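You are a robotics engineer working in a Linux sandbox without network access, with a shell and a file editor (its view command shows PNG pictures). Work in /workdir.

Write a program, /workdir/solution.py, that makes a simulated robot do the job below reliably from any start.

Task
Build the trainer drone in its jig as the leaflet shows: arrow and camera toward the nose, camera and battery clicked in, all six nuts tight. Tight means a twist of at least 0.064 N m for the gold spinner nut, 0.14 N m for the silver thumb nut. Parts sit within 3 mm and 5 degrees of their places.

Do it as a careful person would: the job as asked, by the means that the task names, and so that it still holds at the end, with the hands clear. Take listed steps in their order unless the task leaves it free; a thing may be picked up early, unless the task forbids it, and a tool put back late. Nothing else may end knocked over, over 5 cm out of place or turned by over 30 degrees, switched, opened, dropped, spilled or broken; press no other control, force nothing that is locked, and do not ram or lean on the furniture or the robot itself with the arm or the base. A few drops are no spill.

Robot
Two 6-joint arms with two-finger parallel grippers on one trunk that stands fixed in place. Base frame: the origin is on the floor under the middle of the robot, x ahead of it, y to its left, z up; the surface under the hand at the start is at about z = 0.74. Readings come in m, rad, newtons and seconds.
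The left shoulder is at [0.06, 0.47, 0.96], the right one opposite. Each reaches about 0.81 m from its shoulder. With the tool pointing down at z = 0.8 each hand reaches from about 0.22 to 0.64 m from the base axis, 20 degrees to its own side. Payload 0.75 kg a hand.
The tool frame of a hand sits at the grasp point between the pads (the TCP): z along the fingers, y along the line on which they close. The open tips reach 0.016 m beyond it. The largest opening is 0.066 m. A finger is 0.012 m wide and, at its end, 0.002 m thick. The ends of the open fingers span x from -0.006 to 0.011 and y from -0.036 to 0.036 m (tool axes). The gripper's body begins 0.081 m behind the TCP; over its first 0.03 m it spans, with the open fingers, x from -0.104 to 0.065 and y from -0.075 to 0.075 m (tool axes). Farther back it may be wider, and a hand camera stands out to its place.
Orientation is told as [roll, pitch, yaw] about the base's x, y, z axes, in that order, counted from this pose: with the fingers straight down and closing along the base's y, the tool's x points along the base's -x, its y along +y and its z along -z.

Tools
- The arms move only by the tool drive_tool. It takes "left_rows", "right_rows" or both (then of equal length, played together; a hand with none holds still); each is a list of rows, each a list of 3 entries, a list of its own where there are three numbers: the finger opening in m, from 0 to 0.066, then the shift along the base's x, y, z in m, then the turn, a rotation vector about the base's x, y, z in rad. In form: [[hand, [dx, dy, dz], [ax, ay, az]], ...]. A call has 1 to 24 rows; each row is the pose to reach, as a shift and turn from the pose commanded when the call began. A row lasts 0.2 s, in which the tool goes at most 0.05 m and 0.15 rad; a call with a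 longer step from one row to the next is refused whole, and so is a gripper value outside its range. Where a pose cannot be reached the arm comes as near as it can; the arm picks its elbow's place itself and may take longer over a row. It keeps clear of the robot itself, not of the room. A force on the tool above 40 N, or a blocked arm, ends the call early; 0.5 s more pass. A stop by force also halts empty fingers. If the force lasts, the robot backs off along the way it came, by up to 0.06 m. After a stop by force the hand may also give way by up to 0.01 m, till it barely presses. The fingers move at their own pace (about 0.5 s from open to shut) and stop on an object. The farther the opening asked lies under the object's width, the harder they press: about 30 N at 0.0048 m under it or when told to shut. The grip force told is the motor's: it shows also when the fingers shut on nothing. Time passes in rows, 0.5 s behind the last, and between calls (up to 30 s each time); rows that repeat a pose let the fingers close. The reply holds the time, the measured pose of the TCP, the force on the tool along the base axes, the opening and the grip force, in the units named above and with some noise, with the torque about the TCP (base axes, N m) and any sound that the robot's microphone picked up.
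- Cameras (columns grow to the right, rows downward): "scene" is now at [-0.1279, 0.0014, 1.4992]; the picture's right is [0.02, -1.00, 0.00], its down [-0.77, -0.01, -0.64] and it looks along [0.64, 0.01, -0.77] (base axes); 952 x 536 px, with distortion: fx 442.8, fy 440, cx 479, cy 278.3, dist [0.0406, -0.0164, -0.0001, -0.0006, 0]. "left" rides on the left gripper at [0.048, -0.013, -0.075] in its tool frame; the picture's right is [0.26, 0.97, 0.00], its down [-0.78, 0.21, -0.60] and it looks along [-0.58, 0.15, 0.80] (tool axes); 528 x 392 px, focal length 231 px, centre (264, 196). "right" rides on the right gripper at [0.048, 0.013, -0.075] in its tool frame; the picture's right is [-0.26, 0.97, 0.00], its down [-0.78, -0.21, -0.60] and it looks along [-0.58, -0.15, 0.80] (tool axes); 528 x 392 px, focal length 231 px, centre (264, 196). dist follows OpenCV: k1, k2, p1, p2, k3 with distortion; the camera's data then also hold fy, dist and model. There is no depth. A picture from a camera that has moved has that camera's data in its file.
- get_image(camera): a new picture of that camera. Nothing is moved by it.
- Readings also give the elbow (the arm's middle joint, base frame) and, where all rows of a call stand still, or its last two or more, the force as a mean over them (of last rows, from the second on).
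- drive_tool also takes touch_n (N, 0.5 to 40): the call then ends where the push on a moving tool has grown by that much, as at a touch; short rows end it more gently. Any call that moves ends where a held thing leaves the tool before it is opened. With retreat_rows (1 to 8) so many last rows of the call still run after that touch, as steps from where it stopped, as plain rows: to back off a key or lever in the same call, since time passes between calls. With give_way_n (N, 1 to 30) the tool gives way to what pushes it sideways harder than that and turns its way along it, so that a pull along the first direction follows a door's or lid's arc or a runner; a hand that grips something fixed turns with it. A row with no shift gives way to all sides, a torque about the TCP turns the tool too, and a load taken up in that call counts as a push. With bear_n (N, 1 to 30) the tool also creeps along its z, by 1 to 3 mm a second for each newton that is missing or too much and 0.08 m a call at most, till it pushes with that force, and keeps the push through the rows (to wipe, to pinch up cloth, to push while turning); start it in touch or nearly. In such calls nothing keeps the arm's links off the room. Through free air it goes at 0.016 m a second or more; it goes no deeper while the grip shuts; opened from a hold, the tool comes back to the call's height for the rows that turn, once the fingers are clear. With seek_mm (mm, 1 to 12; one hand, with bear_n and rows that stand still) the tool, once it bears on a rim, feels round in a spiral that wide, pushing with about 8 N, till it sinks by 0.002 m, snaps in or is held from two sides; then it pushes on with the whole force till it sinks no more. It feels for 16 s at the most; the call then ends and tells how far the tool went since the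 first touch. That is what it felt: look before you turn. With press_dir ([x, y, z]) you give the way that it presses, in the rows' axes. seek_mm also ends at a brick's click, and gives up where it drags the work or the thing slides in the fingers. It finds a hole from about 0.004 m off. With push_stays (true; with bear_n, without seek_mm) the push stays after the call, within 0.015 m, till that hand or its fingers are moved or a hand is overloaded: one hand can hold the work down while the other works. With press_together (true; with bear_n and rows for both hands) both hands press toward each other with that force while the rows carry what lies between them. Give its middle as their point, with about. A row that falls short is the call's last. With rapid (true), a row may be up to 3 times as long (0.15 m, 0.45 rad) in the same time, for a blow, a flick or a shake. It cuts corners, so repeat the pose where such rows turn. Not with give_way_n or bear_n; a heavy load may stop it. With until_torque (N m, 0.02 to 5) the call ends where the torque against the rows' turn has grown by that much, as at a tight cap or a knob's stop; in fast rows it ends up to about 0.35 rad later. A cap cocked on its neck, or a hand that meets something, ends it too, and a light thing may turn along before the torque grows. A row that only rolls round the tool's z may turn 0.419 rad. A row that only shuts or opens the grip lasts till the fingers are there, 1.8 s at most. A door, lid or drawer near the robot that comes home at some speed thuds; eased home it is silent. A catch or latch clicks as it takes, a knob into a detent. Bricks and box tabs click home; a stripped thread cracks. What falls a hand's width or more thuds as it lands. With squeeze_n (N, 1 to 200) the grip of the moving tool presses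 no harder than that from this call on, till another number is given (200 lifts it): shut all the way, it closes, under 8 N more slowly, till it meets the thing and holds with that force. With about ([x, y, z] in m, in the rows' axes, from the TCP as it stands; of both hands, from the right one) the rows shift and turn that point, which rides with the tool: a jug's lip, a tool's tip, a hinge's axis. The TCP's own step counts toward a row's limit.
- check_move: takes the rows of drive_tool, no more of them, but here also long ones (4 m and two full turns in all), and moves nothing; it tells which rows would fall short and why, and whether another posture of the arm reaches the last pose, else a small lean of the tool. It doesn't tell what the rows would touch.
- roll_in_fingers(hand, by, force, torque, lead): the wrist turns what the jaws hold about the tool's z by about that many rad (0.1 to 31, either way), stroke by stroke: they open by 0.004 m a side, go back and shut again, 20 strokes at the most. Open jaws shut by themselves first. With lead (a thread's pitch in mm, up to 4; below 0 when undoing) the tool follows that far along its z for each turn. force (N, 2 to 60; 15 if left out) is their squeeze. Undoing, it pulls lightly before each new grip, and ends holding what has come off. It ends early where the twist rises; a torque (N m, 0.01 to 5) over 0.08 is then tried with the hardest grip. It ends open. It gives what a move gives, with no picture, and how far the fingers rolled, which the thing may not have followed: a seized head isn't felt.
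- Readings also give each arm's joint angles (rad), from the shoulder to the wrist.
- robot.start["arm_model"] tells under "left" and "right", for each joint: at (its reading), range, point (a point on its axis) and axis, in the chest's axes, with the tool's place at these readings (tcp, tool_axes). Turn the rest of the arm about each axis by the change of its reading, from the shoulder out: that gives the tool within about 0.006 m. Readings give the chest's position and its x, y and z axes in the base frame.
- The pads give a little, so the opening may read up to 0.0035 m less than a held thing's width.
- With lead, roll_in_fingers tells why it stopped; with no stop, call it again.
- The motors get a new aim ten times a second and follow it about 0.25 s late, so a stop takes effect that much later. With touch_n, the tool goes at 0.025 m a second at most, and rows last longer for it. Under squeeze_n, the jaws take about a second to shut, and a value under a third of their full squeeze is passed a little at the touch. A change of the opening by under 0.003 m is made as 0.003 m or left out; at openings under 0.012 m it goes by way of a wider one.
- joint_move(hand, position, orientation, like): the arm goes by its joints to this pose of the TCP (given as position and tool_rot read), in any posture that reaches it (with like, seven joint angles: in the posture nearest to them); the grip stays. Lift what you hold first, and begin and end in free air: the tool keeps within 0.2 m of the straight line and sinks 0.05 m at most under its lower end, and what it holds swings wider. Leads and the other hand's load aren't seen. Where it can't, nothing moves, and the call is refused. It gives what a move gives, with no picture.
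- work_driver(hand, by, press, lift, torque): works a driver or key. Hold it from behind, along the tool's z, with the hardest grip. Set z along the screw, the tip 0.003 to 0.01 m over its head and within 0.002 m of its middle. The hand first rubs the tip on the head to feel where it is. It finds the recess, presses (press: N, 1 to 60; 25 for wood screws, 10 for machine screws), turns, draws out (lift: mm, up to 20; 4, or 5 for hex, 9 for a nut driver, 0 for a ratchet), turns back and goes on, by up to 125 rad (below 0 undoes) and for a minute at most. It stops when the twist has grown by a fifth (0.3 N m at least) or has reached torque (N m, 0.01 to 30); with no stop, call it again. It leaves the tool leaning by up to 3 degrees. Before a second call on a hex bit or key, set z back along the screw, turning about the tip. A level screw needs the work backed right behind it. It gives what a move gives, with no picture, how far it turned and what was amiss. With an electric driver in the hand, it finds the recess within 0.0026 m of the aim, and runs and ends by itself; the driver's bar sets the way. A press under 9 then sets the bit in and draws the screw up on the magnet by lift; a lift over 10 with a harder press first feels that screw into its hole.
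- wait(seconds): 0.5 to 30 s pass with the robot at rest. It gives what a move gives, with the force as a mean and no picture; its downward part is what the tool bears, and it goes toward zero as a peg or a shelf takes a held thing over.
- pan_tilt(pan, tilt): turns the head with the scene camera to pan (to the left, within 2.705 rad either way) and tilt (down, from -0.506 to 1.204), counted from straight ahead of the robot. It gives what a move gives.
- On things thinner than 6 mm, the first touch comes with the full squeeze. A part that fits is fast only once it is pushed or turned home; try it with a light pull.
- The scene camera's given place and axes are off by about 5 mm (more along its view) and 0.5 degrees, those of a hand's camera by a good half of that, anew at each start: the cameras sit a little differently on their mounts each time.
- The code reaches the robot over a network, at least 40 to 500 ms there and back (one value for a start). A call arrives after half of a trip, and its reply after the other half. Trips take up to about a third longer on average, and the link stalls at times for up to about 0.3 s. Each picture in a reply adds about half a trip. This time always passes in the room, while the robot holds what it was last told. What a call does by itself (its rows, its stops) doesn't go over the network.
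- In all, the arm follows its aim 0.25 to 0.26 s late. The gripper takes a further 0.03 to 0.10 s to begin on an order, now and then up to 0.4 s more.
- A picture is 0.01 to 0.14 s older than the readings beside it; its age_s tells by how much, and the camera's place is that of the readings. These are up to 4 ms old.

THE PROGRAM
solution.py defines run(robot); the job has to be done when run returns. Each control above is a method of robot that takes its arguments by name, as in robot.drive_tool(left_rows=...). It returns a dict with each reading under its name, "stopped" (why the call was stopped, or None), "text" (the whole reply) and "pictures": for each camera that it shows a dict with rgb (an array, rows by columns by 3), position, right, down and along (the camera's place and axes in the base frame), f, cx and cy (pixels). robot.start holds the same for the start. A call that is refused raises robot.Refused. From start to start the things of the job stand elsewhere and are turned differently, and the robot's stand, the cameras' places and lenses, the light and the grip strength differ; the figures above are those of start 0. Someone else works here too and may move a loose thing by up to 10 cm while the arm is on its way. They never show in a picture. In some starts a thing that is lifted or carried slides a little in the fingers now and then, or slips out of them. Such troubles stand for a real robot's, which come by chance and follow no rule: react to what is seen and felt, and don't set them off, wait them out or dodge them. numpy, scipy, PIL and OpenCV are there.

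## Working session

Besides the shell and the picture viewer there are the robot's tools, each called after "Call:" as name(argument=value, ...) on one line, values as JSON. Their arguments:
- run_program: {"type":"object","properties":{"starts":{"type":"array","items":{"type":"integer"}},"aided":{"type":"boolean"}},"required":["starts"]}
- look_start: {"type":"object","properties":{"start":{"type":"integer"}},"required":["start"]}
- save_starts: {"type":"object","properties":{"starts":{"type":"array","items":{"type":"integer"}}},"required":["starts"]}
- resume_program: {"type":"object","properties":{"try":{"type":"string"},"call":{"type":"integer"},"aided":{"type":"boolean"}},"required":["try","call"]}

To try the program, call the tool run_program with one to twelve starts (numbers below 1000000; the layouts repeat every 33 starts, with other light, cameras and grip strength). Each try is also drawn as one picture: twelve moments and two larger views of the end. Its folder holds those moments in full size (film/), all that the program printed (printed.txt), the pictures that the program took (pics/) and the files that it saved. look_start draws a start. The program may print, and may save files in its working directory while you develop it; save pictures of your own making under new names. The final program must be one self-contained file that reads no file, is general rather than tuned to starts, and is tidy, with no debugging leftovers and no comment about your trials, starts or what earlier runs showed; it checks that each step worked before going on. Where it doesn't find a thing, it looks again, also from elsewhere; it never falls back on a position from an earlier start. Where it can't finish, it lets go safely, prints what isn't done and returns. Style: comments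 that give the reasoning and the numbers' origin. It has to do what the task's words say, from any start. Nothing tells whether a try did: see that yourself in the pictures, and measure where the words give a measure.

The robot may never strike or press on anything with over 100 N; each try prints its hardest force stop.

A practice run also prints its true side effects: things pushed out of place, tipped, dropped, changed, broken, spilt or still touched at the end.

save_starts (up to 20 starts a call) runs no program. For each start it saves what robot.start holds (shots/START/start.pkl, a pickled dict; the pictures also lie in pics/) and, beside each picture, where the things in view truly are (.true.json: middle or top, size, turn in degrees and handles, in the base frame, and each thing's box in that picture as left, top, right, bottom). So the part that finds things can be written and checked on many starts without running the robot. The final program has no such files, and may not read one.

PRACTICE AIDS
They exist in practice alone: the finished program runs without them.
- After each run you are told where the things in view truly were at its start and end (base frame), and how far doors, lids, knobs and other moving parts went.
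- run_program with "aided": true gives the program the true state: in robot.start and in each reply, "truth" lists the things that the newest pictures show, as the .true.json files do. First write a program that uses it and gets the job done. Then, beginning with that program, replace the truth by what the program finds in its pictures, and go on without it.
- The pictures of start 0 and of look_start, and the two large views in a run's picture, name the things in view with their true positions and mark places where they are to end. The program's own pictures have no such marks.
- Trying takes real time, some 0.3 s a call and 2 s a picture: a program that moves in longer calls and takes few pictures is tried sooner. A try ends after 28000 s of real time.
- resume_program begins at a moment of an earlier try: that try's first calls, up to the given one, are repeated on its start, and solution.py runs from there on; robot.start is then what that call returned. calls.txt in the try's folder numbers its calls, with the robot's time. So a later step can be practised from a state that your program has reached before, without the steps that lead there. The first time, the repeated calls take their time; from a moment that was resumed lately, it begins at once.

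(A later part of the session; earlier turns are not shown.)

```bash
cd /workdir/dev; cat plan.py
```

```text
from bench import *
#--
HOVER = 0.05
# The jig is screwed to the bench this far behind its front edge. Before that edge stands the robot's own deck.
BENCH_FRONT = 0.243
OWN_DECK = Shape([box(0, 195, -800, 800, 700, 840, BLACK)]), np.eye(4)


def skin(low, high, spacing):
    """Points all over the sides and the first end of a four-sided loft."""
    low, high = np.array(low, float), np.array(high, float)
    u, v, w = (np.linspace(0, 1, int(length / spacing) + 2) for length in (
        norm(high[1] - high[0]), norm(high[3] - high[0]), norm(high[0] - low[0])))
    u, v, w = (x.reshape(-1, 1) for x in np.meshgrid(u, v, w))
    c = low[:, None] * (1 - w) + high[:, None] * w
    points = (c[0] * (1 - u) + c[1] * u) * (1 - v) + (c[3] * (1 - u) + c[2] * u) * v
    return points[((u % 1 == 0) | (v % 1 == 0) | (w == 0)).ravel()] * MM


def hand_points():
    """Points on the hand in the tool's frame, and with which finger each moves (1, -1, or 0 for none).

    The blocks are the rail, the unused camera, the wrist and the hand's camera, each grown by 3 mm.
    """
    rings = [[(x0, y0, z), (x1, y0, z), (x1, y1, z), (x0, y1, z)] for z, x0, x1, y0, y1 in FINGER_SECTIONS]
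    finger = np.vstack([skin(a, b, spacing) for a, b, spacing in zip(rings, rings[1:], (4.5, 7, 9, 10))])
    blocks = np.vstack([skin(*([(x0, -y, z), (x1, -y, z), (x1, y, z), (x0, y, z)] for z in (z0, z1)), spacing)
                        for x0, x1, y, z0, z1, spacing in ((-40, 28, 78, -72, -108, 9), (-107, -52, 24, -78, -133, 9),
                                                           (-38, 38, 33, -108, -200, 20), (34, 62, 26, -61, -89, 9))])
    sides = np.r_[np.ones(len(finger)), -np.ones(len(finger)), np.zeros(len(blocks))]
    return np.vstack([finger, finger * (1, -1, 1), blocks]).astype(np.float32), sides.astype(np.float32)


HAND, FINGER_SIDE = hand_points()
CORNERS = np.unique((HAND @ np.array([(x, y, z) for x in (-2, -1, -0.3, 0.3, 1, 2) for y in (-0.3, 0.3) for z in (1,)]).T).argmax(0))


def hand_at(tools, openings, some=slice(None)):
    """The hand's points for a stack of tool poses."""
    tools = np.asarray(tools, np.float32)
    spread = np.multiply.outer(np.broadcast_to(openings, len(tools)) / 2, FINGER_SIDE[some]).astype(np.float32)
    return HAND[some] @ tools[:, :3, :3].transpose(0, 2, 1) + tools[:, None, :3, 3] + spread[..., None] * tools[:, None, :3, 1]


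class Room:
    """A map of how high things stand on the bench, in cells of 1 mm. Hands come and go from above."""

    CORNER, CELLS = np.array([0.1, -0.8]), np.array([950, 1600])

    def __init__(self, bodies):
        self.maps = {0: np.full(self.CELLS, TABLE, np.float32)}
        for shape, T in bodies + [OWN_DECK]:
            for (low, high, _, _), normals, offsets in zip(shape.solids, shape.normals, shape.offsets):
                corners = apply(T, np.vstack([low, high]))
                cells = np.rint((corners[:, :2] - self.CORNER) / MM).astype(np.int32)
                (i0, j0), (i1, j1) = np.clip([cells.min(0), cells.max(0) + 1], 0, self.CELLS)
                if i0 == i1 or j0 == j1:
                    continue
                inside = np.zeros((i1 - i0, j1 - j0), np.uint8)
                cv2.fillConvexPoly(inside, cv2.convexHull((cells - (i0, j0))[:, ::-1].astype(np.int32)), 1)
                x, y = np.ogrid[i0:i1, j0:j1]
                x, y, top = x * MM + self.CORNER[0] - T[0, 3], y * MM + self.CORNER[1] - T[1, 3], corners[:, 2].max()
                for n, offset in zip(normals @ T[:3, :3].T, offsets):
                    if n[2] > 0.2:
                        top = np.minimum(top, T[2, 3] + (offset - n[0] * x - n[1] * y) / n[2])
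                patch = self.maps[0][i0:i1, j0:j1]
                np.maximum(patch, top * inside, out=patch)

    def headroom(self, points, margin):
        """The least height of each set of points above all that lies within margin (mm) of them."""
        if margin not in self.maps:
            self.maps[margin] = cv2.dilate(self.maps[0], cv2.getStructuringElement(cv2.MORPH_ELLIPSE, (2 * margin + 1,) * 2))
        i, j = (np.clip((points[..., k] - np.float32(self.CORNER[k] - MM / 2)) * np.float32(1 / MM), 0, self.CELLS[k] - 1)
                .astype(np.int32) for k in (0, 1))
        return (points[..., 2] - self.maps[margin][i, j]).min(-1)


def tip_drop(lean):
    """How far the fingertips' lowest corners lie under the pads' point when the tool leans."""
    return (3 * math.cos(lean) + 5 * abs(math.sin(lean))) * MM


def square_grips(kind):
    """The tool's poses in a part's frame, turned round each hold's closing axis as far as the part leaves room."""
    rows = []
    for centre, axis, width, cost in kind.holds:
        ahead = -UP if abs(axis[2]) < 0.5 else np.array([0, 1.0, 0])
        for angle in np.radians(np.arange(-180, 180, 6)):
            z = rot(axis * angle) @ ahead
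            R = np.column_stack([np.cross(axis, z), axis, z])
            if any((lie @ z)[2] < -0.45 for lie in kind.rests + kind.falls if abs(lie[2] @ axis) < 0.5) or z[2] < -0.45:
                rows.append((pose(R, centre - R @ PAD), centre, width, cost))
    T, _, width, _ = (np.array(column) for column in zip(*rows))
    free = np.ones(len(T), bool)
    for first in range(0, len(T), 100):
        points = hand_at(T[first:first + 100], width[first:first + 100] + 6 * MM)
        for ball, normals, offsets in zip(kind.shape.balls, kind.shape.normals, kind.shape.offsets):
            grip, point = np.nonzero(((points - ball[:3].astype(np.float32)) ** 2).sum(-1) < (ball[3] + MM) ** 2)
            free[first + grip[(points[grip, point] @ normals.T - offsets).max(1) < 0.3 * MM]] = False
    return [row for row, ok in zip(rows, free) if ok]


def hub_grips(kind):
    """A propeller's blades leave no room for a fingertip's whole width, and a sloping blade twists out of a grip.

    So the tool leans, and the low corners of its tips pinch the hub: one on the low side of a blade's root, the
    other in the gap opposite. They stand 3.5 mm over the hub's foot, where the first lies on the blade.
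    """
    s, rows = 1 if kind is BLUE_PROP else -1, []
    for blade in (0, 120, 240):
        for aside, cost in ((13, 0.3), (21, 0.0), (28, 0.3)):
            toward = s * rot_z(math.radians(blade - s * aside))[:, 1]
            for lean in np.radians(np.arange(12, 47, 4)):
                z, edge = -toward * math.sin(lean) - UP * math.cos(lean), toward * math.cos(lean) - UP * math.sin(lean)
                for x in (edge, -edge):
                    R = np.column_stack([x, np.cross(z, x), z])
                    pad = (3.5 * UP - 5.3 * edge - 3 * z) * MM
                    rows.append((pose(R, pad - R @ PAD), 5 * MM * UP, 12.6 * MM, cost + 3 * max(0, 0.35 - lean, lean - 0.62)))
    return rows


def blade_grips(kind):
    """Where the hub is shut in, a blade is pinched edge to edge, far out where it slopes least, to move it clear."""
    s, rows = 1 if kind is BLUE_PROP else -1, []
    for blade in np.radians((0, 120, 240)):
        for lean in np.radians(np.arange(0, 45, 4)):
            for facing in (0, math.pi):
                R = rot_z(blade) @ rot_x(0.1 * s) @ rot_y(-lean) @ DOWN @ rot_z(facing)
                pad = rot_z(blade) @ (46, s, 2.5) * MM + tip_drop(lean) * UP
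                rows.append((pose(R, pad - R @ PAD), rot_z(blade) @ (46, s, 4.5) * MM, 16.5 * MM, ROUGH + 1))
    return rows


class Grips:
    """All ways to hold a kind: the tool's pose in the part's frame, the point between the pads, the width, a cost."""

    def __init__(self, kind):
        rows = hub_grips(kind) + blade_grips(kind) if kind in PROPS else square_grips(kind)
        self.T, self.centre, self.width, self.cost = (np.array(column) for column in zip(*rows))

    def like(self, grip):
        """Which grips are much the same as one of them."""
        return (norm(self.centre - self.centre[grip]) < 5 * MM) & (norm(self.T[:, :3, 1:3] - self.T[grip, :3, 1:3]).max(1) < 0.25)


GRIPS = {}


def grips_of(kind):
    if kind not in GRIPS:
        GRIPS[kind] = Grips(kind)
    return GRIPS[kind]


def strain(hand, tools):
    """A cost for how near each pose takes the arm to its limits; infinite beyond them."""
    q = hand.joints_for(tools)
    slack = np.minimum(q - LOWEST, HIGHEST - q) / (0.2, 0.08, 0.35, 0.3, 0.3, 0.15)
    return np.where(reachable(q), (np.maximum(0, 1 - slack) ** 2).sum(-1), np.inf)


def ease(hand, kind, T, exact=False):
    """The cost of each grip on a part at pose T, the things round it aside.

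    Where the place has to be exact, it also counts how flat the camera looks at it, and whether the camera shows
    the points that have to fit.
    """
    grips = grips_of(kind)
    tools = T @ grips.T
    cost = np.full(len(tools), np.inf)
    k = np.flatnonzero((tools[:, 2, 2] < -0.5) & (abs(tools[:, 2, 1]) < 0.6) & ((grips.cost < ROUGH) | (not exact)))
    k = k[hand_at(tools[k], grips.width[k], CORNERS)[..., 2].min(1, initial=9) > TABLE - 0.5 * MM]
    tools = tools[k]
    above = tools + np.outer(np.r_[UP, 0], [0, 0, 0, max(HOVER, exact * (kind.entry + 0.015))])
    flat = 1 - unit(tools[:, :3, :3] @ (hand.mount[:3, 3] - PAD))[:, 2]
    cost[k] = (grips.cost[k] / 2 + (2.0 if exact else 1.3) * np.maximum(strain(hand, tools), strain(hand, above))
               + 1.5 * (1 + tools[:, 2, 2]) + (1.5 if exact else 0.5) * flat)
    if exact:
        seen = ((kind.marks - grips.T[k, None, :3, 3]) @ grips.T[k, :3, :3] - hand.mount[:3, 3]) @ hand.mount[:3, :3]
        u, v = (seen[..., axis] / np.maximum(seen[..., 2], MM) * 231 for axis in (0, 1))
        # The shut fingers fill the picture from 35 px above its middle down, but for the gap between them.
        hidden = (abs(u) > 250) | (v < -185) | ((v > -35 + 0.3 * abs(u)) & (abs(u) > 20))
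        cost[k] += 1.2 * hidden.mean(1)
    return cost


def crowding(room, tools, width):
    """A cost for how near the hand, its fingers open by 4 mm a side or shut, comes to things; infinite if it touches."""
    cost = np.zeros(len(tools))
    for first in range(0, len(tools), 100):
        k = slice(first, first + 100)
        points = np.hstack([hand_at(tools[k], width[k] + 8 * MM), hand_at(tools[k], width[k], slice(0, 2 * (FINGER_SIDE > 0).sum(), 2))])
        cost[k] = sum(price * (room.headroom(points, margin) < -0.5 * MM) for margin, price in ((3, 1.0), (6, 0.4), (10, 0.15)))
        cost[k][room.headroom(points, 1) < -0.5 * MM] = np.inf
    return cost


def cheapest(kind, cost, places, batch=60, most=900):
    """The grip that costs least once the crowding at some places, each a room and the part's pose in it, is added."""
    grips, best, pick = grips_of(kind), np.inf, None
    order = np.argsort(cost)[:most]
    order = order[np.isfinite(cost[order])]
    for first in range(0, len(order), batch):
        k = order[first:first + batch]
        total = cost[k]
        for room, T in places:
            k, total = k[total < best], total[total < best]
            total = total + crowding(room, T @ grips.T[k], grips.width[k])
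        if len(k) and total.min() < best:
            best, pick = total.min(), k[total.argmin()]
    return best, pick


class Move:
    """One carry: a hand takes a part with a grip and sets it down at a pose."""

    def __init__(self, cost, hand, grip, goal, final):
        self.cost, self.hand, self.grip, self.goal, self.final = cost, hand, grip, goal, final


def direct(hands, part, seats, room, penalty):
    """The best way to take a part straight to one of its seats."""
    moves = []
    for hand in hands:
        take = ease(hand, part.kind, part.T) + penalty
        for seat in seats:
            cost, grip = cheapest(part.kind, take + ease(hand, part.kind, seat, True), [(room, part.T), (room, seat)])
            moves.append(Move(cost, hand, grip, seat, True))
    return min(moves, key=lambda move: move.cost)


def resting_places(kind, room, jig, turns):
    """Free spots of the bench, spread out and as near as may be to where both hands reach, each with a cost."""
    spots = np.stack(np.meshgrid(np.arange(0.26, 0.62, 0.01), np.arange(-0.45, 0.451, 0.01)), -1).reshape(-1, 2)
    far = np.max([norm(spots - shoulder[:2]) for shoulder in SHOULDER.values()], 0)
    # What slips out of the fingers near the bench's edge may end on the floor.
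    risk = 1.5 * np.maximum(0, 1 - (spots[:, 0] - jig[0, 3] + BENCH_FRONT) / 0.13) ** 2
    outline = np.vstack([kind.shape.a[::len(kind.shape.a) // 40 + 1], kind.shape.core])
    places = []
    for R in turns:
        lying = np.array([kind.resting(rot_z(yaw) @ R) for yaw in np.radians(np.arange(0, 360, 30 if kind.fold < 2 else 15))])
        free, roomy = np.zeros((2, len(spots), len(lying)), bool)
        for k, T in enumerate(lying):
            points = (apply(T, outline) * (1, 1, 0) + np.pad(spots, ((0, 0), (0, 1)), constant_values=TABLE)[:, None])
            feet = apply(T, kind.shape.a)
            front = spots[:, 0] + feet[feet[:, 2] < TABLE + 0.5 * MM, 0].min()
            free[:, k] = (room.headroom(points, 6) > -0.5 * MM) & (front > jig[0, 3] - BENCH_FRONT + 0.025)
            roomy[:, k] = room.headroom(points, 20) > -0.5 * MM
        worth = np.where(free.any(1), 0.3 * free.mean(1) + 0.2 * (free & roomy).mean(1) - 3 * far - risk, -np.inf)
        # Ten spots, or more of them where each allows only a few turns of the part.
        enough = len(places) + 100
        for count in range(30):
            i = worth.argmax()
            if np.isinf(worth[i]) or count >= 10 and len(places) > enough:
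                break
            places += [(shifted(T, (*spots[i], 0)), risk[i] + 0.3 * ~ok) for T, ok in zip(lying[free[i]], roomy[i][free[i]])]
            worth[norm(spots - spots[i]) < 0.055] = -np.inf
    return places


# A stop on the way costs time and adds a chance of dropping the part.
STOP = 1.5


def by_relay(hands, part, seats, room, later, jig, penalty):
    """The best first carry of a way that sets the part down, where the later room is free, and takes it up anew.

    The way may have up to three stops: to turn a part over, or to change hands. The crowding at a stop is slow to work
    out, so that is done only once the stop is on what then seems the best way.
    """
    kind, grips = part.kind, grips_of(part.kind)

    def costs(room, T, exact=False):
        """A table by hand and grip."""
        cost = np.array([ease(hand, kind, T, exact) for hand in hands], np.float32)
        k = np.flatnonzero(np.isfinite(cost).any(0))
        cost[:, k] += crowding(room, T @ grips.T[k], grips.width[k]) if room else 0
        return cost

    take, give = costs(room, part.T) + penalty, np.min([costs(room, seat, True) for seat in seats], 0)
    fallen = all((part.T[2, :3] * R[2]).sum() < 0.7 for R in kind.rests) and kind.fold
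    places = resting_places(kind, later, jig, kind.rests + kind.falls * bool(fallen))
    here, tight = np.array([costs(None, T) for T, _ in places]), np.array([cost for _, cost in places])
    worked_out = set()
    while places:
        # finishes[n] is what it costs to finish from each grip with n more stops at the most.
        finishes, onwards = [give], []
        for _ in range(3):
            onwards.append((here + finishes[-1]).min((1, 2)) + tight)
            finishes.append(np.minimum(give, (here + (onwards[-1] + STOP)[:, None, None]).min(0)))
        totals = (here + take).min((1, 2)) + onwards[2]
        way = [totals.argmin()]
        if np.isinf(totals[way[0]]):
            break
        for n in (2, 1):
            hand, grip = np.unravel_index((here[way[-1]] + finishes[n]).argmin(), give.shape)
            if finishes[n][hand, grip] < give[hand, grip]:
                way.append((here[:, hand, grip] + onwards[n - 1]).argmin())
        if worked_out.issuperset(way):
            hand, grip = np.unravel_index((here[way[0]] + take).argmin(), give.shape)
            return Move(totals[way[0]], hands[hand], grip, places[way[0]][0], False)
        for k in set(way) - worked_out:
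            here[k] = costs(later, places[k][0])
        worked_out.update(way)
    return Move(np.inf, None, None, None, False)


def next_move(hands, part, seats, room, jig, penalty):
    straight = direct(hands, part, seats, room, penalty)
    if straight.cost < 3.0:
        return straight
    stop = by_relay(hands, part, seats, room, room, jig, penalty)
    return straight if straight.cost < stop.cost + STOP else stop


def seats_in(jig):
    """The leaflet's steps in their order, each a kind and where it goes. The jig's x runs to the tail."""
    def at(x, y, z, degrees=0):
        return jig @ pose(rot_z(math.radians(degrees)), np.array([x, y, z]) * MM)

    arms, clamp = DECK + PLATE, DECK + PLATE + BAR
    tray, prop = clamp + TUBE, arms + MOTOR
    motors = {d: MOTOR_X * rot_z(math.radians(d))[:2, 0] for d in (45, -45, 135, -135)}
    return ([(BOTTOM, at(0, 0, DECK))]
            + [(GREY_ARM if abs(d) < 90 else RED_ARM, at(0, 0, arms, d)) for d in motors]
            + [(CLAMP_PLATE, at(0, 0, clamp)), (CAMERA, at(SOCKET_X, 0, arms)), (BOARD, at(0, 0, clamp + 2)), (TRAY, at(0, 0, tray))]
            + [(THUMB_NUT, at(x, 0, tray + PLATE)) for x in (STUD_X, -STUD_X)] + [(BATTERY, at(0, 0, tray + PLATE))]
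            + [(BLUE_PROP if d in (45, -135) else WHITE_PROP, at(*xy, prop)) for d, xy in motors.items()]
            + [(SPINNER, at(*xy, prop + HUB)) for xy in motors.values()])


def alike(kind, seat):
    """All poses in which a part does as well as in a seat. A propeller or a nut may be turned anyhow."""
    count = kind.fold if kind.fold in (1, 2) else 24
    return [seat @ pose(rot_z(2 * math.pi * k / count)) for k in range(count)]
```

```bash
cd /workdir/dev; cat fitter.py screw.py
```

```text
from work import *
#--


class Search:
    """Where a hole may yet be, given that the pictures place it to a millimetre and that it was not under past tries."""

    def __init__(self):
        steps = np.arange(-16, 17) * 0.25 * MM
        self.places = np.stack(np.meshgrid(steps, steps), -1)
        self.odds = (1 + (norm(self.places) / (1.5 * MM)) ** 2) ** -2.5

    def aim(self):
        # The hand lands within about 0.7 mm of its aim.
        return np.r_[self.places.reshape(-1, 2)[cv2.GaussianBlur(self.odds, (0, 0), 3).argmax()], 0]

    def rule_out(self, start, end):
        """A blocked tip slides from about where it started to where it ends, and the hole was not on that way."""
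        for place, share in ((start, 0.55), ((start + end) / 2, 0.45), (end, 0.55)):
            self.odds = self.odds * (1 - share * np.exp(-(norm(self.places - place[:2]) / MM) ** 4))


class Fitter(Worker):
    """Fits a part that is in the hand into the drone."""

    def host(self, kind, seat):
        if kind.host:
            return next(part for part in self.things if part.kind is kind.host)
        return min((part for part in self.built if part.kind in ARMS), key=lambda part: norm(part.middle - seat[:3, 3]))

    def propeller_on(self, arm):
        return next((part for part in self.built if part.kind in PROPS and self.host(part.kind, part.T) is arm), None)

    def seat_on_host(self, kind, seat):
        """A seat of the leaflet, moved along with the part that locates it."""
        host = self.host(kind, seat)
        drawn = [T for other, place in seats_in(self.jig) if other is host.kind for T in alike(other, place)] or [self.jig]
        return host.T @ inv(min(drawn, key=lambda T: abs(T - host.T).sum())) @ seat

    def sway_of(self, part):
        """The way in which a part on a motor moves when the arm swivels on its pins, which have a few degrees of play."""
        return unit(np.cross(UP, (part.T - self.jig)[:3, 3])) * (part.kind.host is None)

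    def unseat(self, part):
        self.built.remove(part)
        self.last_carried = Part(part.kind, part.T)
        self.loose.append(self.last_carried)

    def joined(self, parts):
        """Several parts as one shape in the jig's frame."""
        return Shape([solid for part in parts for solid in moved(part.kind.shape.solids, inv(self.jig) @ part.T)])

    def frame(self, but=None):
        """The jig and what is built in it, without the propellers, which spin, and their nuts."""
        return self.joined(part for part in self.fixtures[:1] + self.built if part is not but and part.kind.host or part.kind is JIG)

    def locate_frame(self, shots, site, error):
        """How the frame appears shifted round a site from the hand's present posture."""
        T, match, length = fit(shots, self.frame(), error @ self.jig, [], [1.5 * MM, 1.5 * MM, MM] + [0.003] * 3, (5, 3, 2), 400,
                               prior=self.jig, pivot=apply(inv(self.jig), site))
        log('frame', show(pose((T @ inv(self.jig))[:3, :3], apply(T @ inv(self.jig), site) - site)), match, length)  #D
        return T @ inv(self.jig)

    def locate(self, shot, host, site, error):
        """The same for one part of the frame, which has some play in it, or for a propeller, which may have spun."""
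        error = self.locate_frame([shot], site, error)
        others = [(part.kind.shape, error @ part.T) for part in self.fixtures[:1] + self.built if part is not host]
        if host.kind in PROPS:
            H, match, length = max((fit([shot], host.kind.shape, error @ host.T @ pose(rot_z(yaw)), others,
                                        [2.5 * MM, 2.5 * MM, 0.2 * MM, 0.002, 0.002, 0.1], (8, 5, 3, 2), 200)
                                    for yaw in np.radians(np.arange(-60, 60, 10))), key=lambda found: found[1])
            log('hub', show(inv(error @ host.T) @ H), match, length)  #D
            note('sight', shot, [(shot.hand.load.kind.shape, shot.tool @ shot.hand.load.T), (host.kind.shape, H)], others + [(shot.fingers, shot.tool)])  #D
            return shifted(error, (H - error @ host.T)[:3, 3] * (match > 0.4))
        sd = [0.4 * MM, 0.4 * MM, 0.1 * MM, 0.001, 0.001, 0.008 if host.kind in ARMS else 0.004]
        H, match, length = fit([shot], host.kind.shape, error @ host.T, others, sd, (3, 2), pivot=host.kind.mates.mean(0))
        log('host', show(inv(error @ host.T) @ H), match, length)  #D
        load = shot.hand.load  #D
        note('sight', shot, ([(load.kind.shape, shot.tool @ load.T)] if load else []) + [(host.kind.shape, H)], others + [(shot.fingers, shot.tool)])  #D
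        return H @ inv(host.T)

    def sight(self, hand, host, error):
        """Looks at the load and at the part that takes it."""
        shot, load = hand.look(), hand.load
        self.weigh_up(hand, shot)
        # What lies behind the load changes its match by less than a third.
        if load.match < max(0.3, 0.6 * hand.best_match):
            raise Trouble(f'the {load.kind.name} has turned in the fingers')
        shot.covered = shot.covered | cv2.dilate(shot.mask([(load.kind.shape, shot.tool @ load.T)]), np.ones((5, 5), np.uint8))
        return self.locate(shot, host, apply(shot.tool @ load.T, load.kind.marks.mean(0)), error)

    def engage(self, hand, seat):
        """Pecks with the load until it goes onto its pins or between its walls. Returns the seat as the hand sees it.

        Each peck is aimed some 9 mm past the first touch, so that the soft arm presses with a few newtons if blocked.
        """
        load, search, error, level = hand.load, Search(), np.eye(4), -np.inf
        kind, host = load.kind, self.host(load.kind, seat)
        if kind is SPINNER:
            # The motor is hidden by then, but the blades point to its shaft.
            host = self.propeller_on(host)

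        def tool(height, aside=0):
            return shifted(error @ seat, height * UP + aside) @ inv(load.T)

        def offset():
            return apply(hand.T @ load.T, kind.mates) - apply(error @ seat, kind.mates)

        def peck(aside, depth):
            """Goes over a spot and down on it. Returns where the way down began."""
            above, near, below = (tool(height, aside) for height in (
                kind.entry + 0.007, kind.entry + 0.004, max(kind.entry - depth, -0.003)))
            if kind.fold:
                start = aside
                hand.follow(np.vstack([hand.line(near, 0.04), hand.line(below, 0.03, near)]), free=False)
            else:
                # A nut has so little play that the joints' slack is first taken up downward, in a move of its own.
                hand.follow(np.vstack([hand.line(above, 0.04), hand.line(near, 0.03, above)]))
                start = offset().mean(0)
                hand.go(below, 0.03, free=False)
            log('peck', aside[:2] * 1e3, (start * 1e3).round(1), offset().ravel().round(4) * 1e3, (apply(hand.T, PAD)[2] - level) * 1e3)  #D
            return start

        def low():
            return offset()[:, 2].max() < kind.inside or apply(hand.T, PAD)[2] < level

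        self.travel(hand, tool(kind.entry + 0.015))
        error = self.sight(hand, host, error)
        self.easiest(hand, [(seat, 0)])
        hand.go(tool(kind.entry + 0.004), 0.05)
        error = self.sight(hand, host, error)
        if not kind.fold:
            # A nut sinks by only a few millimetres, and once it is on, lifting it lifts the drone. So the height of the
            # stud's end is first felt with the nut's rim, sideways of the direction in which the soft arm slides.
            peck(4.2 * MM * unit(np.cross(UP, seat[:3, 3] - SHOULDER[hand.side])), 0.005)
            level = apply(hand.T, PAD)[2] - 0.6 * kind.entry
            error = self.sight(hand, host, error)
            log('probed', offset().ravel().round(4) * 1e3)  #D
            if low() and norm(offset()[0, :2]) < 1.7 * MM:
                return error @ seat
        for attempt in range(24):
            start = peck(search.aim(), 0.009)
            if kind in CLICKING and (low() or hand.clicked or attempt == 3):
                # What is held right over its socket can bear the 8 N with which the robot feels round for it.
                if not (low() or hand.clicked):
                    hand.bear(8, seek_mm=4)
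                    log('felt', offset().ravel().round(4) * 1e3)  #D
                return error @ seat
            if low() or attempt % 4 == 3:
                error = self.sight(hand, host, error)
                log('seen', attempt, offset().ravel().round(4) * 1e3)  #D
                # A nut also gets that low by sliding off the side of its stud, and is then 7 mm or more aside.
                if low() and (kind.fold or norm(offset()[0, :2]) < 4 * MM):
                    return error @ seat
            search.rule_out(start, offset().mean(0))
        raise Trouble(f'the {kind.name} does not go in')

    def click_in(self, hand, seat):
        """Presses the load ever harder until it clicks. After that it is fast, and lifting it would lift the drone."""
        for _ in range(3):
            try:
                self.engage(hand, seat)
            except Trouble:
                if not hand.clicked:
                    raise
            for newtons in (12, 16, 20, 24, 26):
                if not hand.clicked:
                    hand.bear(newtons)
            hand.bear(1)
            if hand.clicked:
                return
            self.lift(hand)
        raise Trouble(f'the {hand.load.kind.name} does not click in')

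    def insert(self, hand, seat):
        """Takes the load home and lets it go."""
        load, hand.clicked = hand.load, False
        kind = load.kind
        seat = self.easiest(hand, [(T, 0.2 * gap(T, seat)[1]) for T in alike(kind, seat)])
        if kind in CLICKING:
            self.click_in(hand, seat)
        else:
            seen = self.engage(hand, seat)
            mark(self, 'engaged')  #D
            if kind in PROPS:
                hand.go(shifted(hand.T, (seen - hand.T @ load.T)[2, 3] * UP), 0.04, free=False)
            elif kind.entry > 0.006 and kind.fold:
                hand.go(shifted(seen, -0.003 * UP) @ inv(load.T), 0.04, free=False)
            log('down', show(inv(seen) @ hand.T @ load.T))  #D
        self.let_go(hand)
        return Part(kind, seat)

    def pictures_of(self, hand, point, distance, shape):
        """Two pictures of a point of the drone, their cameras placed so that they agree on a shape in the jig's frame."""
        shots = self.overlook(hand, point, distance)
        for shot in shots:
            T = fit([shot], shape, self.jig, [], [2 * MM] * 3 + [0.005] * 3, (5, 3, 2), 400, pivot=apply(inv(self.jig), point))[0]
            shot.T = self.jig @ inv(T) @ shot.T
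        return shots

    def measure(self, hand, part):
        """Looks at a built part from two sides. Returns its best fit in its seat, its best fit at all, and the pictures."""
        kind, seat, frame = part.kind, part.T, self.frame(part)
        shots, others = self.pictures_of(hand, part.middle, max(0.15, 2.2 * kind.shape.radius), frame), [(frame, self.jig)]
        starts, play = [seat], 0.7 * MM
        if kind in PROPS:
            spun = (fit(shots, kind.shape, seat @ pose(rot_z(yaw)), others, [2 * MM, 2 * MM, MM, 0.01, 0.01, 0.2], (8, 4), 100)
                    for yaw in np.radians(np.arange(0, 120, 8)))
            seat = pose(rot_z(yaw_of(max(spun, key=lambda found: found[1])[0])), seat[:3, 3])
        if kind in ARMS:
            starts = [turned(seat, rot_z(yaw), apply(seat, kind.mates.mean(0))) for yaw in (0, 0.03, -0.03)]
        elif kind in PROPS:
            starts, play = [shifted(seat, aside * MM * self.sway_of(part)) for aside in (0, 3.5, -3.5)], 1.5 * MM
        seated = max((fit(shots, kind.shape, T, others, [play, play, 0.1 * MM, 0.001, 0.001, 0.03], (4, 3, 2), pivot=kind.mates.mean(0))
                      for T in starts), key=lambda found: found[1])
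        free = max((fit(shots, kind.shape, shifted(seated[0], lift * UP), others, [3 * MM] * 3 + [0.06] * 3, (8, 5, 3, 2))
                    for lift in np.linspace(0, kind.entry, 3)), key=lambda found: found[1])
        log('PLACED', kind.name, show(inv(seat) @ seated[0]), seated[1], 'free', show(inv(seat) @ free[0]), free[1])  #D
        for shot in shots: note('check ' + kind.name, shot, [(kind.shape, seated[0]), (kind.shape, free[0])], others)  #D
        return Part(kind, *seated[:2]), Part(kind, *free[:2]), shots

    def check(self, hand, part):
        """Makes sure that a part sits in its place; if not, it counts as loose again."""
        kind = part.kind
        seated, free, shots = self.measure(hand, part)
        if max(seated.match, free.match) < 0.3:
            self.lose(part)
        off = norm(apply(free.T, kind.mates) - apply(seated.T, kind.mates)).max()
        askew = free.match > seated.match + 0.03 and off > 2.5 * MM
        if askew or kind is BOARD and gap(arrow_way(seated, shots), seated.T)[1] > 1:
            part.T = free.T
            self.unseat(part)
            raise Trouble(f'the {kind.name} does not sit right')
        part.T = seated.T
        if not kind.host:
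            self.swivel(self.host(kind, part.T), part.T[:3, 3])

    def find_nut(self, shots, nut, guess, others, rise):
        """The pose of a nut on its stud, which may be higher or lower than a guess by rise.

        A motor sways by up to 8 mm, and the gold nut on it shows better by its colour than by its edges.
        """
        gold, sway = nut.kind is SPINNER, self.sway_of(nut)
        sd = np.r_[0.8 * MM + 1.5 * MM * abs(sway[:2]), rise, 0.003, 0.003, 0.001]
        starts = [0 * UP, rise * UP, -rise * UP] + [aside * MM * sway for aside in (3, -3, 6.5, -6.5) if gold]
        found = max((Part(nut.kind, *fit(shots, nut.kind.shape, shifted(guess, start), others, sd, (5, 3, 2))[:2]) for start in starts),
                    key=lambda seen: seen.match + gold * seen.painted(shots))
        for shot in shots: note('nut', shot, [found.body], others)  #D
        log('   match', found.match, found.painted(shots))  #D
        if (found.painted(shots) if gold else found.match) < 0.2:
            self.lose(nut)
        return found.T

    def view_nut(self, nut):
        """Measures a nut on its stud from above."""
        frame = self.frame(nut)
        shots = self.pictures_of(self.nearest(nut.middle), nut.middle, 0.15, frame)
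        nut.T = self.find_nut(shots, nut, nut.T, [(frame, self.jig)], 1.5 * MM)

    def swivel(self, arm, point):
        """Notes that a motor arm has turned on its pins so that its shaft stands under a point."""
        pins = apply(arm.T, arm.kind.mates.mean(0))
        arm.T = turned(arm.T, rot_z(math.atan2(*(point - pins)[1::-1]) - yaw_of(arm.T)), pins)
        propeller = self.propeller_on(arm)
        if propeller:
            propeller.T = pose(propeller.T[:3, :3], apply(arm.T, np.array([MOTOR_X, 0, MOTOR]) * MM))
from fitter import *
#--
PITCH = 0.8 * MM
# For each kind of nut: its width, the twist that counts as tight, and the squeeze for tightening. The pads slip at
# 0.4 to 0.7 times the squeeze times the width, which is well over that twist and too little to strip the thread.
NUTS = {THUMB_NUT: (19.6 * MM, 0.14, 28), SPINNER: (13.8 * MM, 0.064, 19)}
# How high above a nut's seat the fingertips may stay (mm), each with a cost: the pads roll off a nut that stands
# still the sooner, the less of it they cover. At 9.3 mm they pass over the battery's fence.
TIP_HEIGHTS = {THUMB_NUT: {3.5: 0.0, 5.0: 0.15, 6.5: 0.35, 9.3: 1.7}, SPINNER: {3.5: 0.0, 5.0: 0.5}}
HEADING_STEP = math.radians(4)
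# The pictures give a nut's height to within this.
HEIGHT_DOUBT = 1.2 * MM
# A nut that stands lower than this may be on its seat already.
NEARLY_DOWN = 2.8 * MM


def best_stroke(hands, room, kind, seat, firm):
    """The hand, its first pose and the angle for a clockwise sweep round a nut, at one lean and with ease.

    A light stroke is as long as fits in one call, 128 degrees. A firm one is deep, and ends after 48 degrees.
    """
    best, longest, width = (-np.inf, None, None, 0), 12 if firm else 32, NUTS[kind][0]
    for hand, (low, price), lean in itertools.product(hands, TIP_HEIGHTS[kind].items(), np.radians(np.arange(-44, 61, 4))):
        # At a forward lean the camera looks down along the nut, and tells its height badly.
        price = price if firm else 0.2 * price + 0.3 * (lean > 0.25)
        if math.log(longest) - price < best[0]:
            continue
        headings = bearing(hand, seat[:3, 3]) - HEADING_STEP * np.arange(-67, 68)
        R = tool_turn(0, lean)
        tools = np.array([pose(rot_z(heading), seat[:3, 3]) for heading in headings]) @ pose(R, (low * MM + tip_drop(lean)) * UP - R @ PAD)
        q, cost = hand.joints_for(tools), strain(hand, tools)
        ok = cost < 0.8
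        for opening in (width, width + 8 * MM):
            ok[ok] = room.headroom(hand_at(tools[ok], opening), 2) > MM
        # The hand may be 3 mm low, and a finger that opens against the battery's fence drags the drone out of its jig.
        opens = ok.copy()
        opens[ok] = room.headroom(hand_at(tools[ok], width + 9 * MM), 2) > 3.2 * MM
        steps, run = abs(np.diff(q, axis=0)), 0
        for i in range(1, len(tools)):
            run = min(run + 1, longest) if ok[i] and ok[i - 1] and steps[i - 1].max() < 0.25 else 0
            if run > 2:
                # The less the shoulder has to move, the truer the stroke.
                worth = (math.log(run - 1.5) - price - 1.5 * (not opens[i]) - 0.8 * cost[i - run:i + 1].max()
                         - 15 * steps[i - run:i, 1].mean())
                best = max(best, (worth, hand, tools[i - run], run * HEADING_STEP), key=lambda stroke: stroke[0])
    return best[1:]


class Runner:
    """Turns a nut clockwise, stroke by stroke. The tool cannot stand upright so far out, so it sweeps round a cone.

    Its poses are laid out round the nut's seat. error is how the jig appears shifted to the hand in this posture.
    """

    def __init__(self, fitter, nut, seat, firm):
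        self.fitter, self.nut, self.seat, self.firm = fitter, nut, seat, firm
        self.error, self.centre = np.eye(4), np.zeros(3)
        self.width, self.tight, self.squeeze = NUTS[nut.kind]
        self.hand, self.first, self.sweep = best_stroke(fitter.hands, fitter.room(nut), nut.kind, seat, firm)
        if self.hand is None:
            raise Trouble(f'no hand can turn the {nut.kind.name}')
        log('stroke', self.hand.side, math.degrees(self.sweep), 'lean', math.degrees(math.acos(-self.first[2, 2])) * np.sign(self.first[2, 0]), 'firm' * firm, 'pad', (apply(self.first, PAD)[2] - seat[2, 3]) * 1e3)  #D
        self.sway = fitter.sway_of(nut)
        # Some 6 degrees of each stroke go into the slack of the wrist and the pads.
        self.drop = PITCH * (self.sweep - 0.1) / (2 * math.pi)
        self.lay_out(self.sweep)

    def lay_out(self, sweep):
        """Divides a sweep into rows of 8 degrees, with three shorter ones at each end."""
        count = np.arange(round(sweep / (2 * HEADING_STEP)) + 3)
        shares = np.cumsum(np.r_[0, np.minimum(4, 1 + np.minimum(count, count[::-1]))])
        self.shares = shares / shares[-1]
        self.laid_out = np.array([turned(self.first, rot_z(-sweep * share), self.seat[:3, 3]) for share in self.shares])

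    @property
    def tools(self):
        return pose(None, self.centre) @ self.laid_out

    @property
    def height(self):
        return self.nut.T[2, 3] - self.seat[2, 3]

    @property
    def twist(self):
        """The twist about the nut's axis. Only the torque about the tool's own is free of the large joints' friction."""
        axis = self.hand.reading[:3, 2]
        return self.hand.reply[self.hand.side + '_ft_torque'] @ axis / axis[2]

    def miss(self, k):
        return apply(self.hand.T, PAD) - apply(self.tools[k], PAD)

    def path_through(self, tools):
        """Joint angles for some poses and a last, slight clockwise roll, so that the wrist's friction always reads alike."""
        path = self.hand.joints_for(tools)
        return np.vstack([path, path[-1] + (0, 0, 0, 0, 0, 0.02 * MIRROR[self.hand.side])])

    def approach(self):
        """Comes down round the nut at the sweep's end, and looks at it from there and from the sweep's start."""
        hand, fitter = self.hand, self.fitter
        hand.opening = self.width + 0.013
        fitter.travel(hand, shifted(self.tools[-1], 0.025 * UP))
        shots = [hand.look()]
        self.error = fitter.locate_frame(shots, self.nut.middle, self.error)
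        self.aim_at(shots)
        hand.opening = self.width + 0.010
        hand.go(self.tools[-1], 0.04, free=False)
        shots = self.look_both_ways()
        self.error = fitter.locate_frame(shots, self.nut.middle, self.error)
        self.aim_at(shots)

    def aim_at(self, shots):
        """Measures the nut, and centres the strokes on it. A motor arm that has swivelled is drawn back a little."""
        fitter, nut = self.fitter, self.nut
        others = [(part.kind.shape, self.error @ part.T) for part in fitter.fixtures[:1] + fitter.built if part.kind not in PROPS and part is not nut]
        # Only the two ends of a long stroke differ enough for their pictures to give a height.
        gauges = len(shots) > 1 and not self.firm
        T = fitter.find_nut(shots, nut, self.error @ nut.T, others, (2 if gauges else 0.3) * MM)
        log('nut', self.height * 1e3, '->', ((inv(self.error @ self.seat) @ T)[:3, 3] * 1e3).round(1), truth('nut', self.seat))  #D
        nut.T = pose(self.seat[:3, :3], (inv(self.error) @ T)[:3, 3])
        if gauges:
            nut.to_go = max(0.0, self.height) + HEIGHT_DOUBT
        swivel = (nut.T - self.seat)[:3, 3] @ self.sway
        # While the nut stands high, the fingers keep farther from what lies below.
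        rise = 0.5 * np.clip(self.height - 2 * MM, 0, 3.5 * MM)
        self.centre = T[:3, 3] - self.seat[:3, 3] + (rise - self.height) * UP - np.clip(swivel, -MM, MM) * self.sway

    def swing_back(self):
        """Opens the fingers and goes back to the sweep's start in an arch, which keeps them off what lies below."""
        hand = self.hand
        arch = np.array([shifted(T, 4 * MM * UP * math.sin(math.pi * share) ** 0.5) for T, share in zip(self.tools, self.shares)])
        path = self.path_through(arch[::-1])
        back = hand.leads(path)
        hand.send([back[0], self.width + 0.009, *back[1:], back[-1], back[-1]])
        hand.learn_aim(path[-1])

    def look_both_ways(self):
        first = self.hand.look()
        self.swing_back()
        return [first, self.hand.look()]

    def get_round(self):
        """Makes sure that the open fingers stand round the nut at the sweep's start."""
        if norm(self.miss(0)) > 2.5 * MM:
            log('  again', self.miss(0) * 1e3)  #D
            self.hand.go(shifted(self.tools[0], 0.008 * UP), 0.05)
            self.hand.go(self.tools[0], 0.04)
            if self.hand.settle(self.tools[0]) > 4 * MM:
                raise Trouble(f'the fingers do not get round the {self.nut.kind.name}')

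    def stroke(self, squeeze):
        """Grips the nut and sweeps round. Returns by how much the twist then exceeds that on the open hand."""
        hand, idle = self.hand, self.twist
        self.get_round()
        start = self.miss(0)  #D
        self.nut.T, self.nut.to_go = shifted(self.nut.T, -np.clip(self.height, 0, self.drop) * UP), self.nut.to_go - self.drop
        # The hand bears down a little while it grips, so as not to lift the drone. No nut takes as much as 0.8 N m.
        ahead = hand.leads(self.path_through(pose(None, -0.7 * MM * UP) @ self.tools))
        try:
            hand.send([0.0, ahead[0], *ahead, ahead[-1]], squeeze_n=squeeze, until_torque=0.8)
        except Stopped:
            # Mostly the pads have rolled off the nut, which they do only when it stands still.
            self.nut.to_go -= PITCH / 2
            raise
        log('  stroke', squeeze, (start * 1e3).round(1), (self.miss(-1) * 1e3).round(1), hand.width * 1e3, hand.reply[hand.side + '_grip_force'], 'tz', self.twist, idle, self.twist - idle)  #D
        if abs(hand.width - self.width) > 3.5 * MM or heard(hand.reply, 'crack'):
            raise Trouble(f'the {self.nut.kind.name} gives way')
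        return self.twist - idle

    def turn(self, drop, squeeze, astray=np.inf):
        """Strokes that should lower the nut by drop, unless one ends astray, and a look. Returns the drop that is due."""
        for count in range(1, math.ceil(drop / self.drop) + 1):
            self.stroke(squeeze)
            if count * self.drop >= drop or norm(self.miss(-1)[:2]) > astray:
                break
            self.swing_back()
        self.hand.send([self.width + 0.009] * 2)
        self.aim_at(self.look_both_ways())
        return count * self.drop

    def run_down(self, lowest):
        """Turns the nut down to a height with a light grip, looking after every two turns at the most."""
        before, due, stalls = self.height, 0.0, 0
        while self.height > lowest + 0.3 * MM:
            due += self.turn(min(2 * PITCH, self.height - lowest), 10 + 3 * stalls, 3 * MM)
            if due > PITCH:
                stalls += before - self.height < 0.4 * due
                before, due = self.height, 0.0
            if stalls and self.height < NEARLY_DOWN:
                return
            if stalls > 2:
                if self.height > THREAD[self.nut.kind] - MM:
                    self.fitter.unseat(self.nut)
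                raise Trouble(f'the {self.nut.kind.name} does not run down')

    def feel(self):
        """The twist that the nut holds. It rises and falls with the nut's facets, so the strokes differ in length."""
        twists = []
        for share in (1.0, 0.8, 0.6) * 2:
            self.lay_out(share * self.sweep)
            twists.append(self.stroke(self.squeeze))
            self.swing_back()
        self.lay_out(self.sweep)
        log('  FEEL', np.round(twists, 2))  #D
        return sorted(twists)[-2]

    def tighten(self):
        """Makes the strokes that are still to go, in the last of which the pads slip, and measures the twist.

        The wrist's torque is a rough gauge, so it also does if the nut has had three more turns than it has room for.
        """
        while self.nut.to_go > -3 * PITCH:
            drop = min(PITCH, self.nut.to_go - 4 * self.drop)
            if drop < self.drop and self.feel() > self.tight:
                return
            self.turn(drop if drop >= self.drop else PITCH / 2, self.squeeze)

    def draw(self, shift):
        """Grips the nut and draws it aside.

        That takes up to 6 N, for which the soft arm has to aim up to 25 mm farther, and about 2 mm spring back.
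        """
        hand, way = self.hand, unit(shift)
        self.centre = self.centre + np.clip((self.nut.T - self.seat)[:3, 3] @ self.sway, -MM, MM) * self.sway
        self.get_round()
        hand.send([0.0] * 3, squeeze_n=self.squeeze)
        start = hand.T
        for reach in np.arange(0.005, 0.03, 0.003):
            hand.go(shifted(start, reach * (way - 0.15 * UP)), 0.03, free=False)
            log('  draw', reach * 1e3, (hand.T - start)[:3, 3] * 1e3)  #D
            if (hand.T - start)[:3, 3] @ way > norm(shift) + 0.5 * MM:
                break
        self.fitter.let_go(hand)
```

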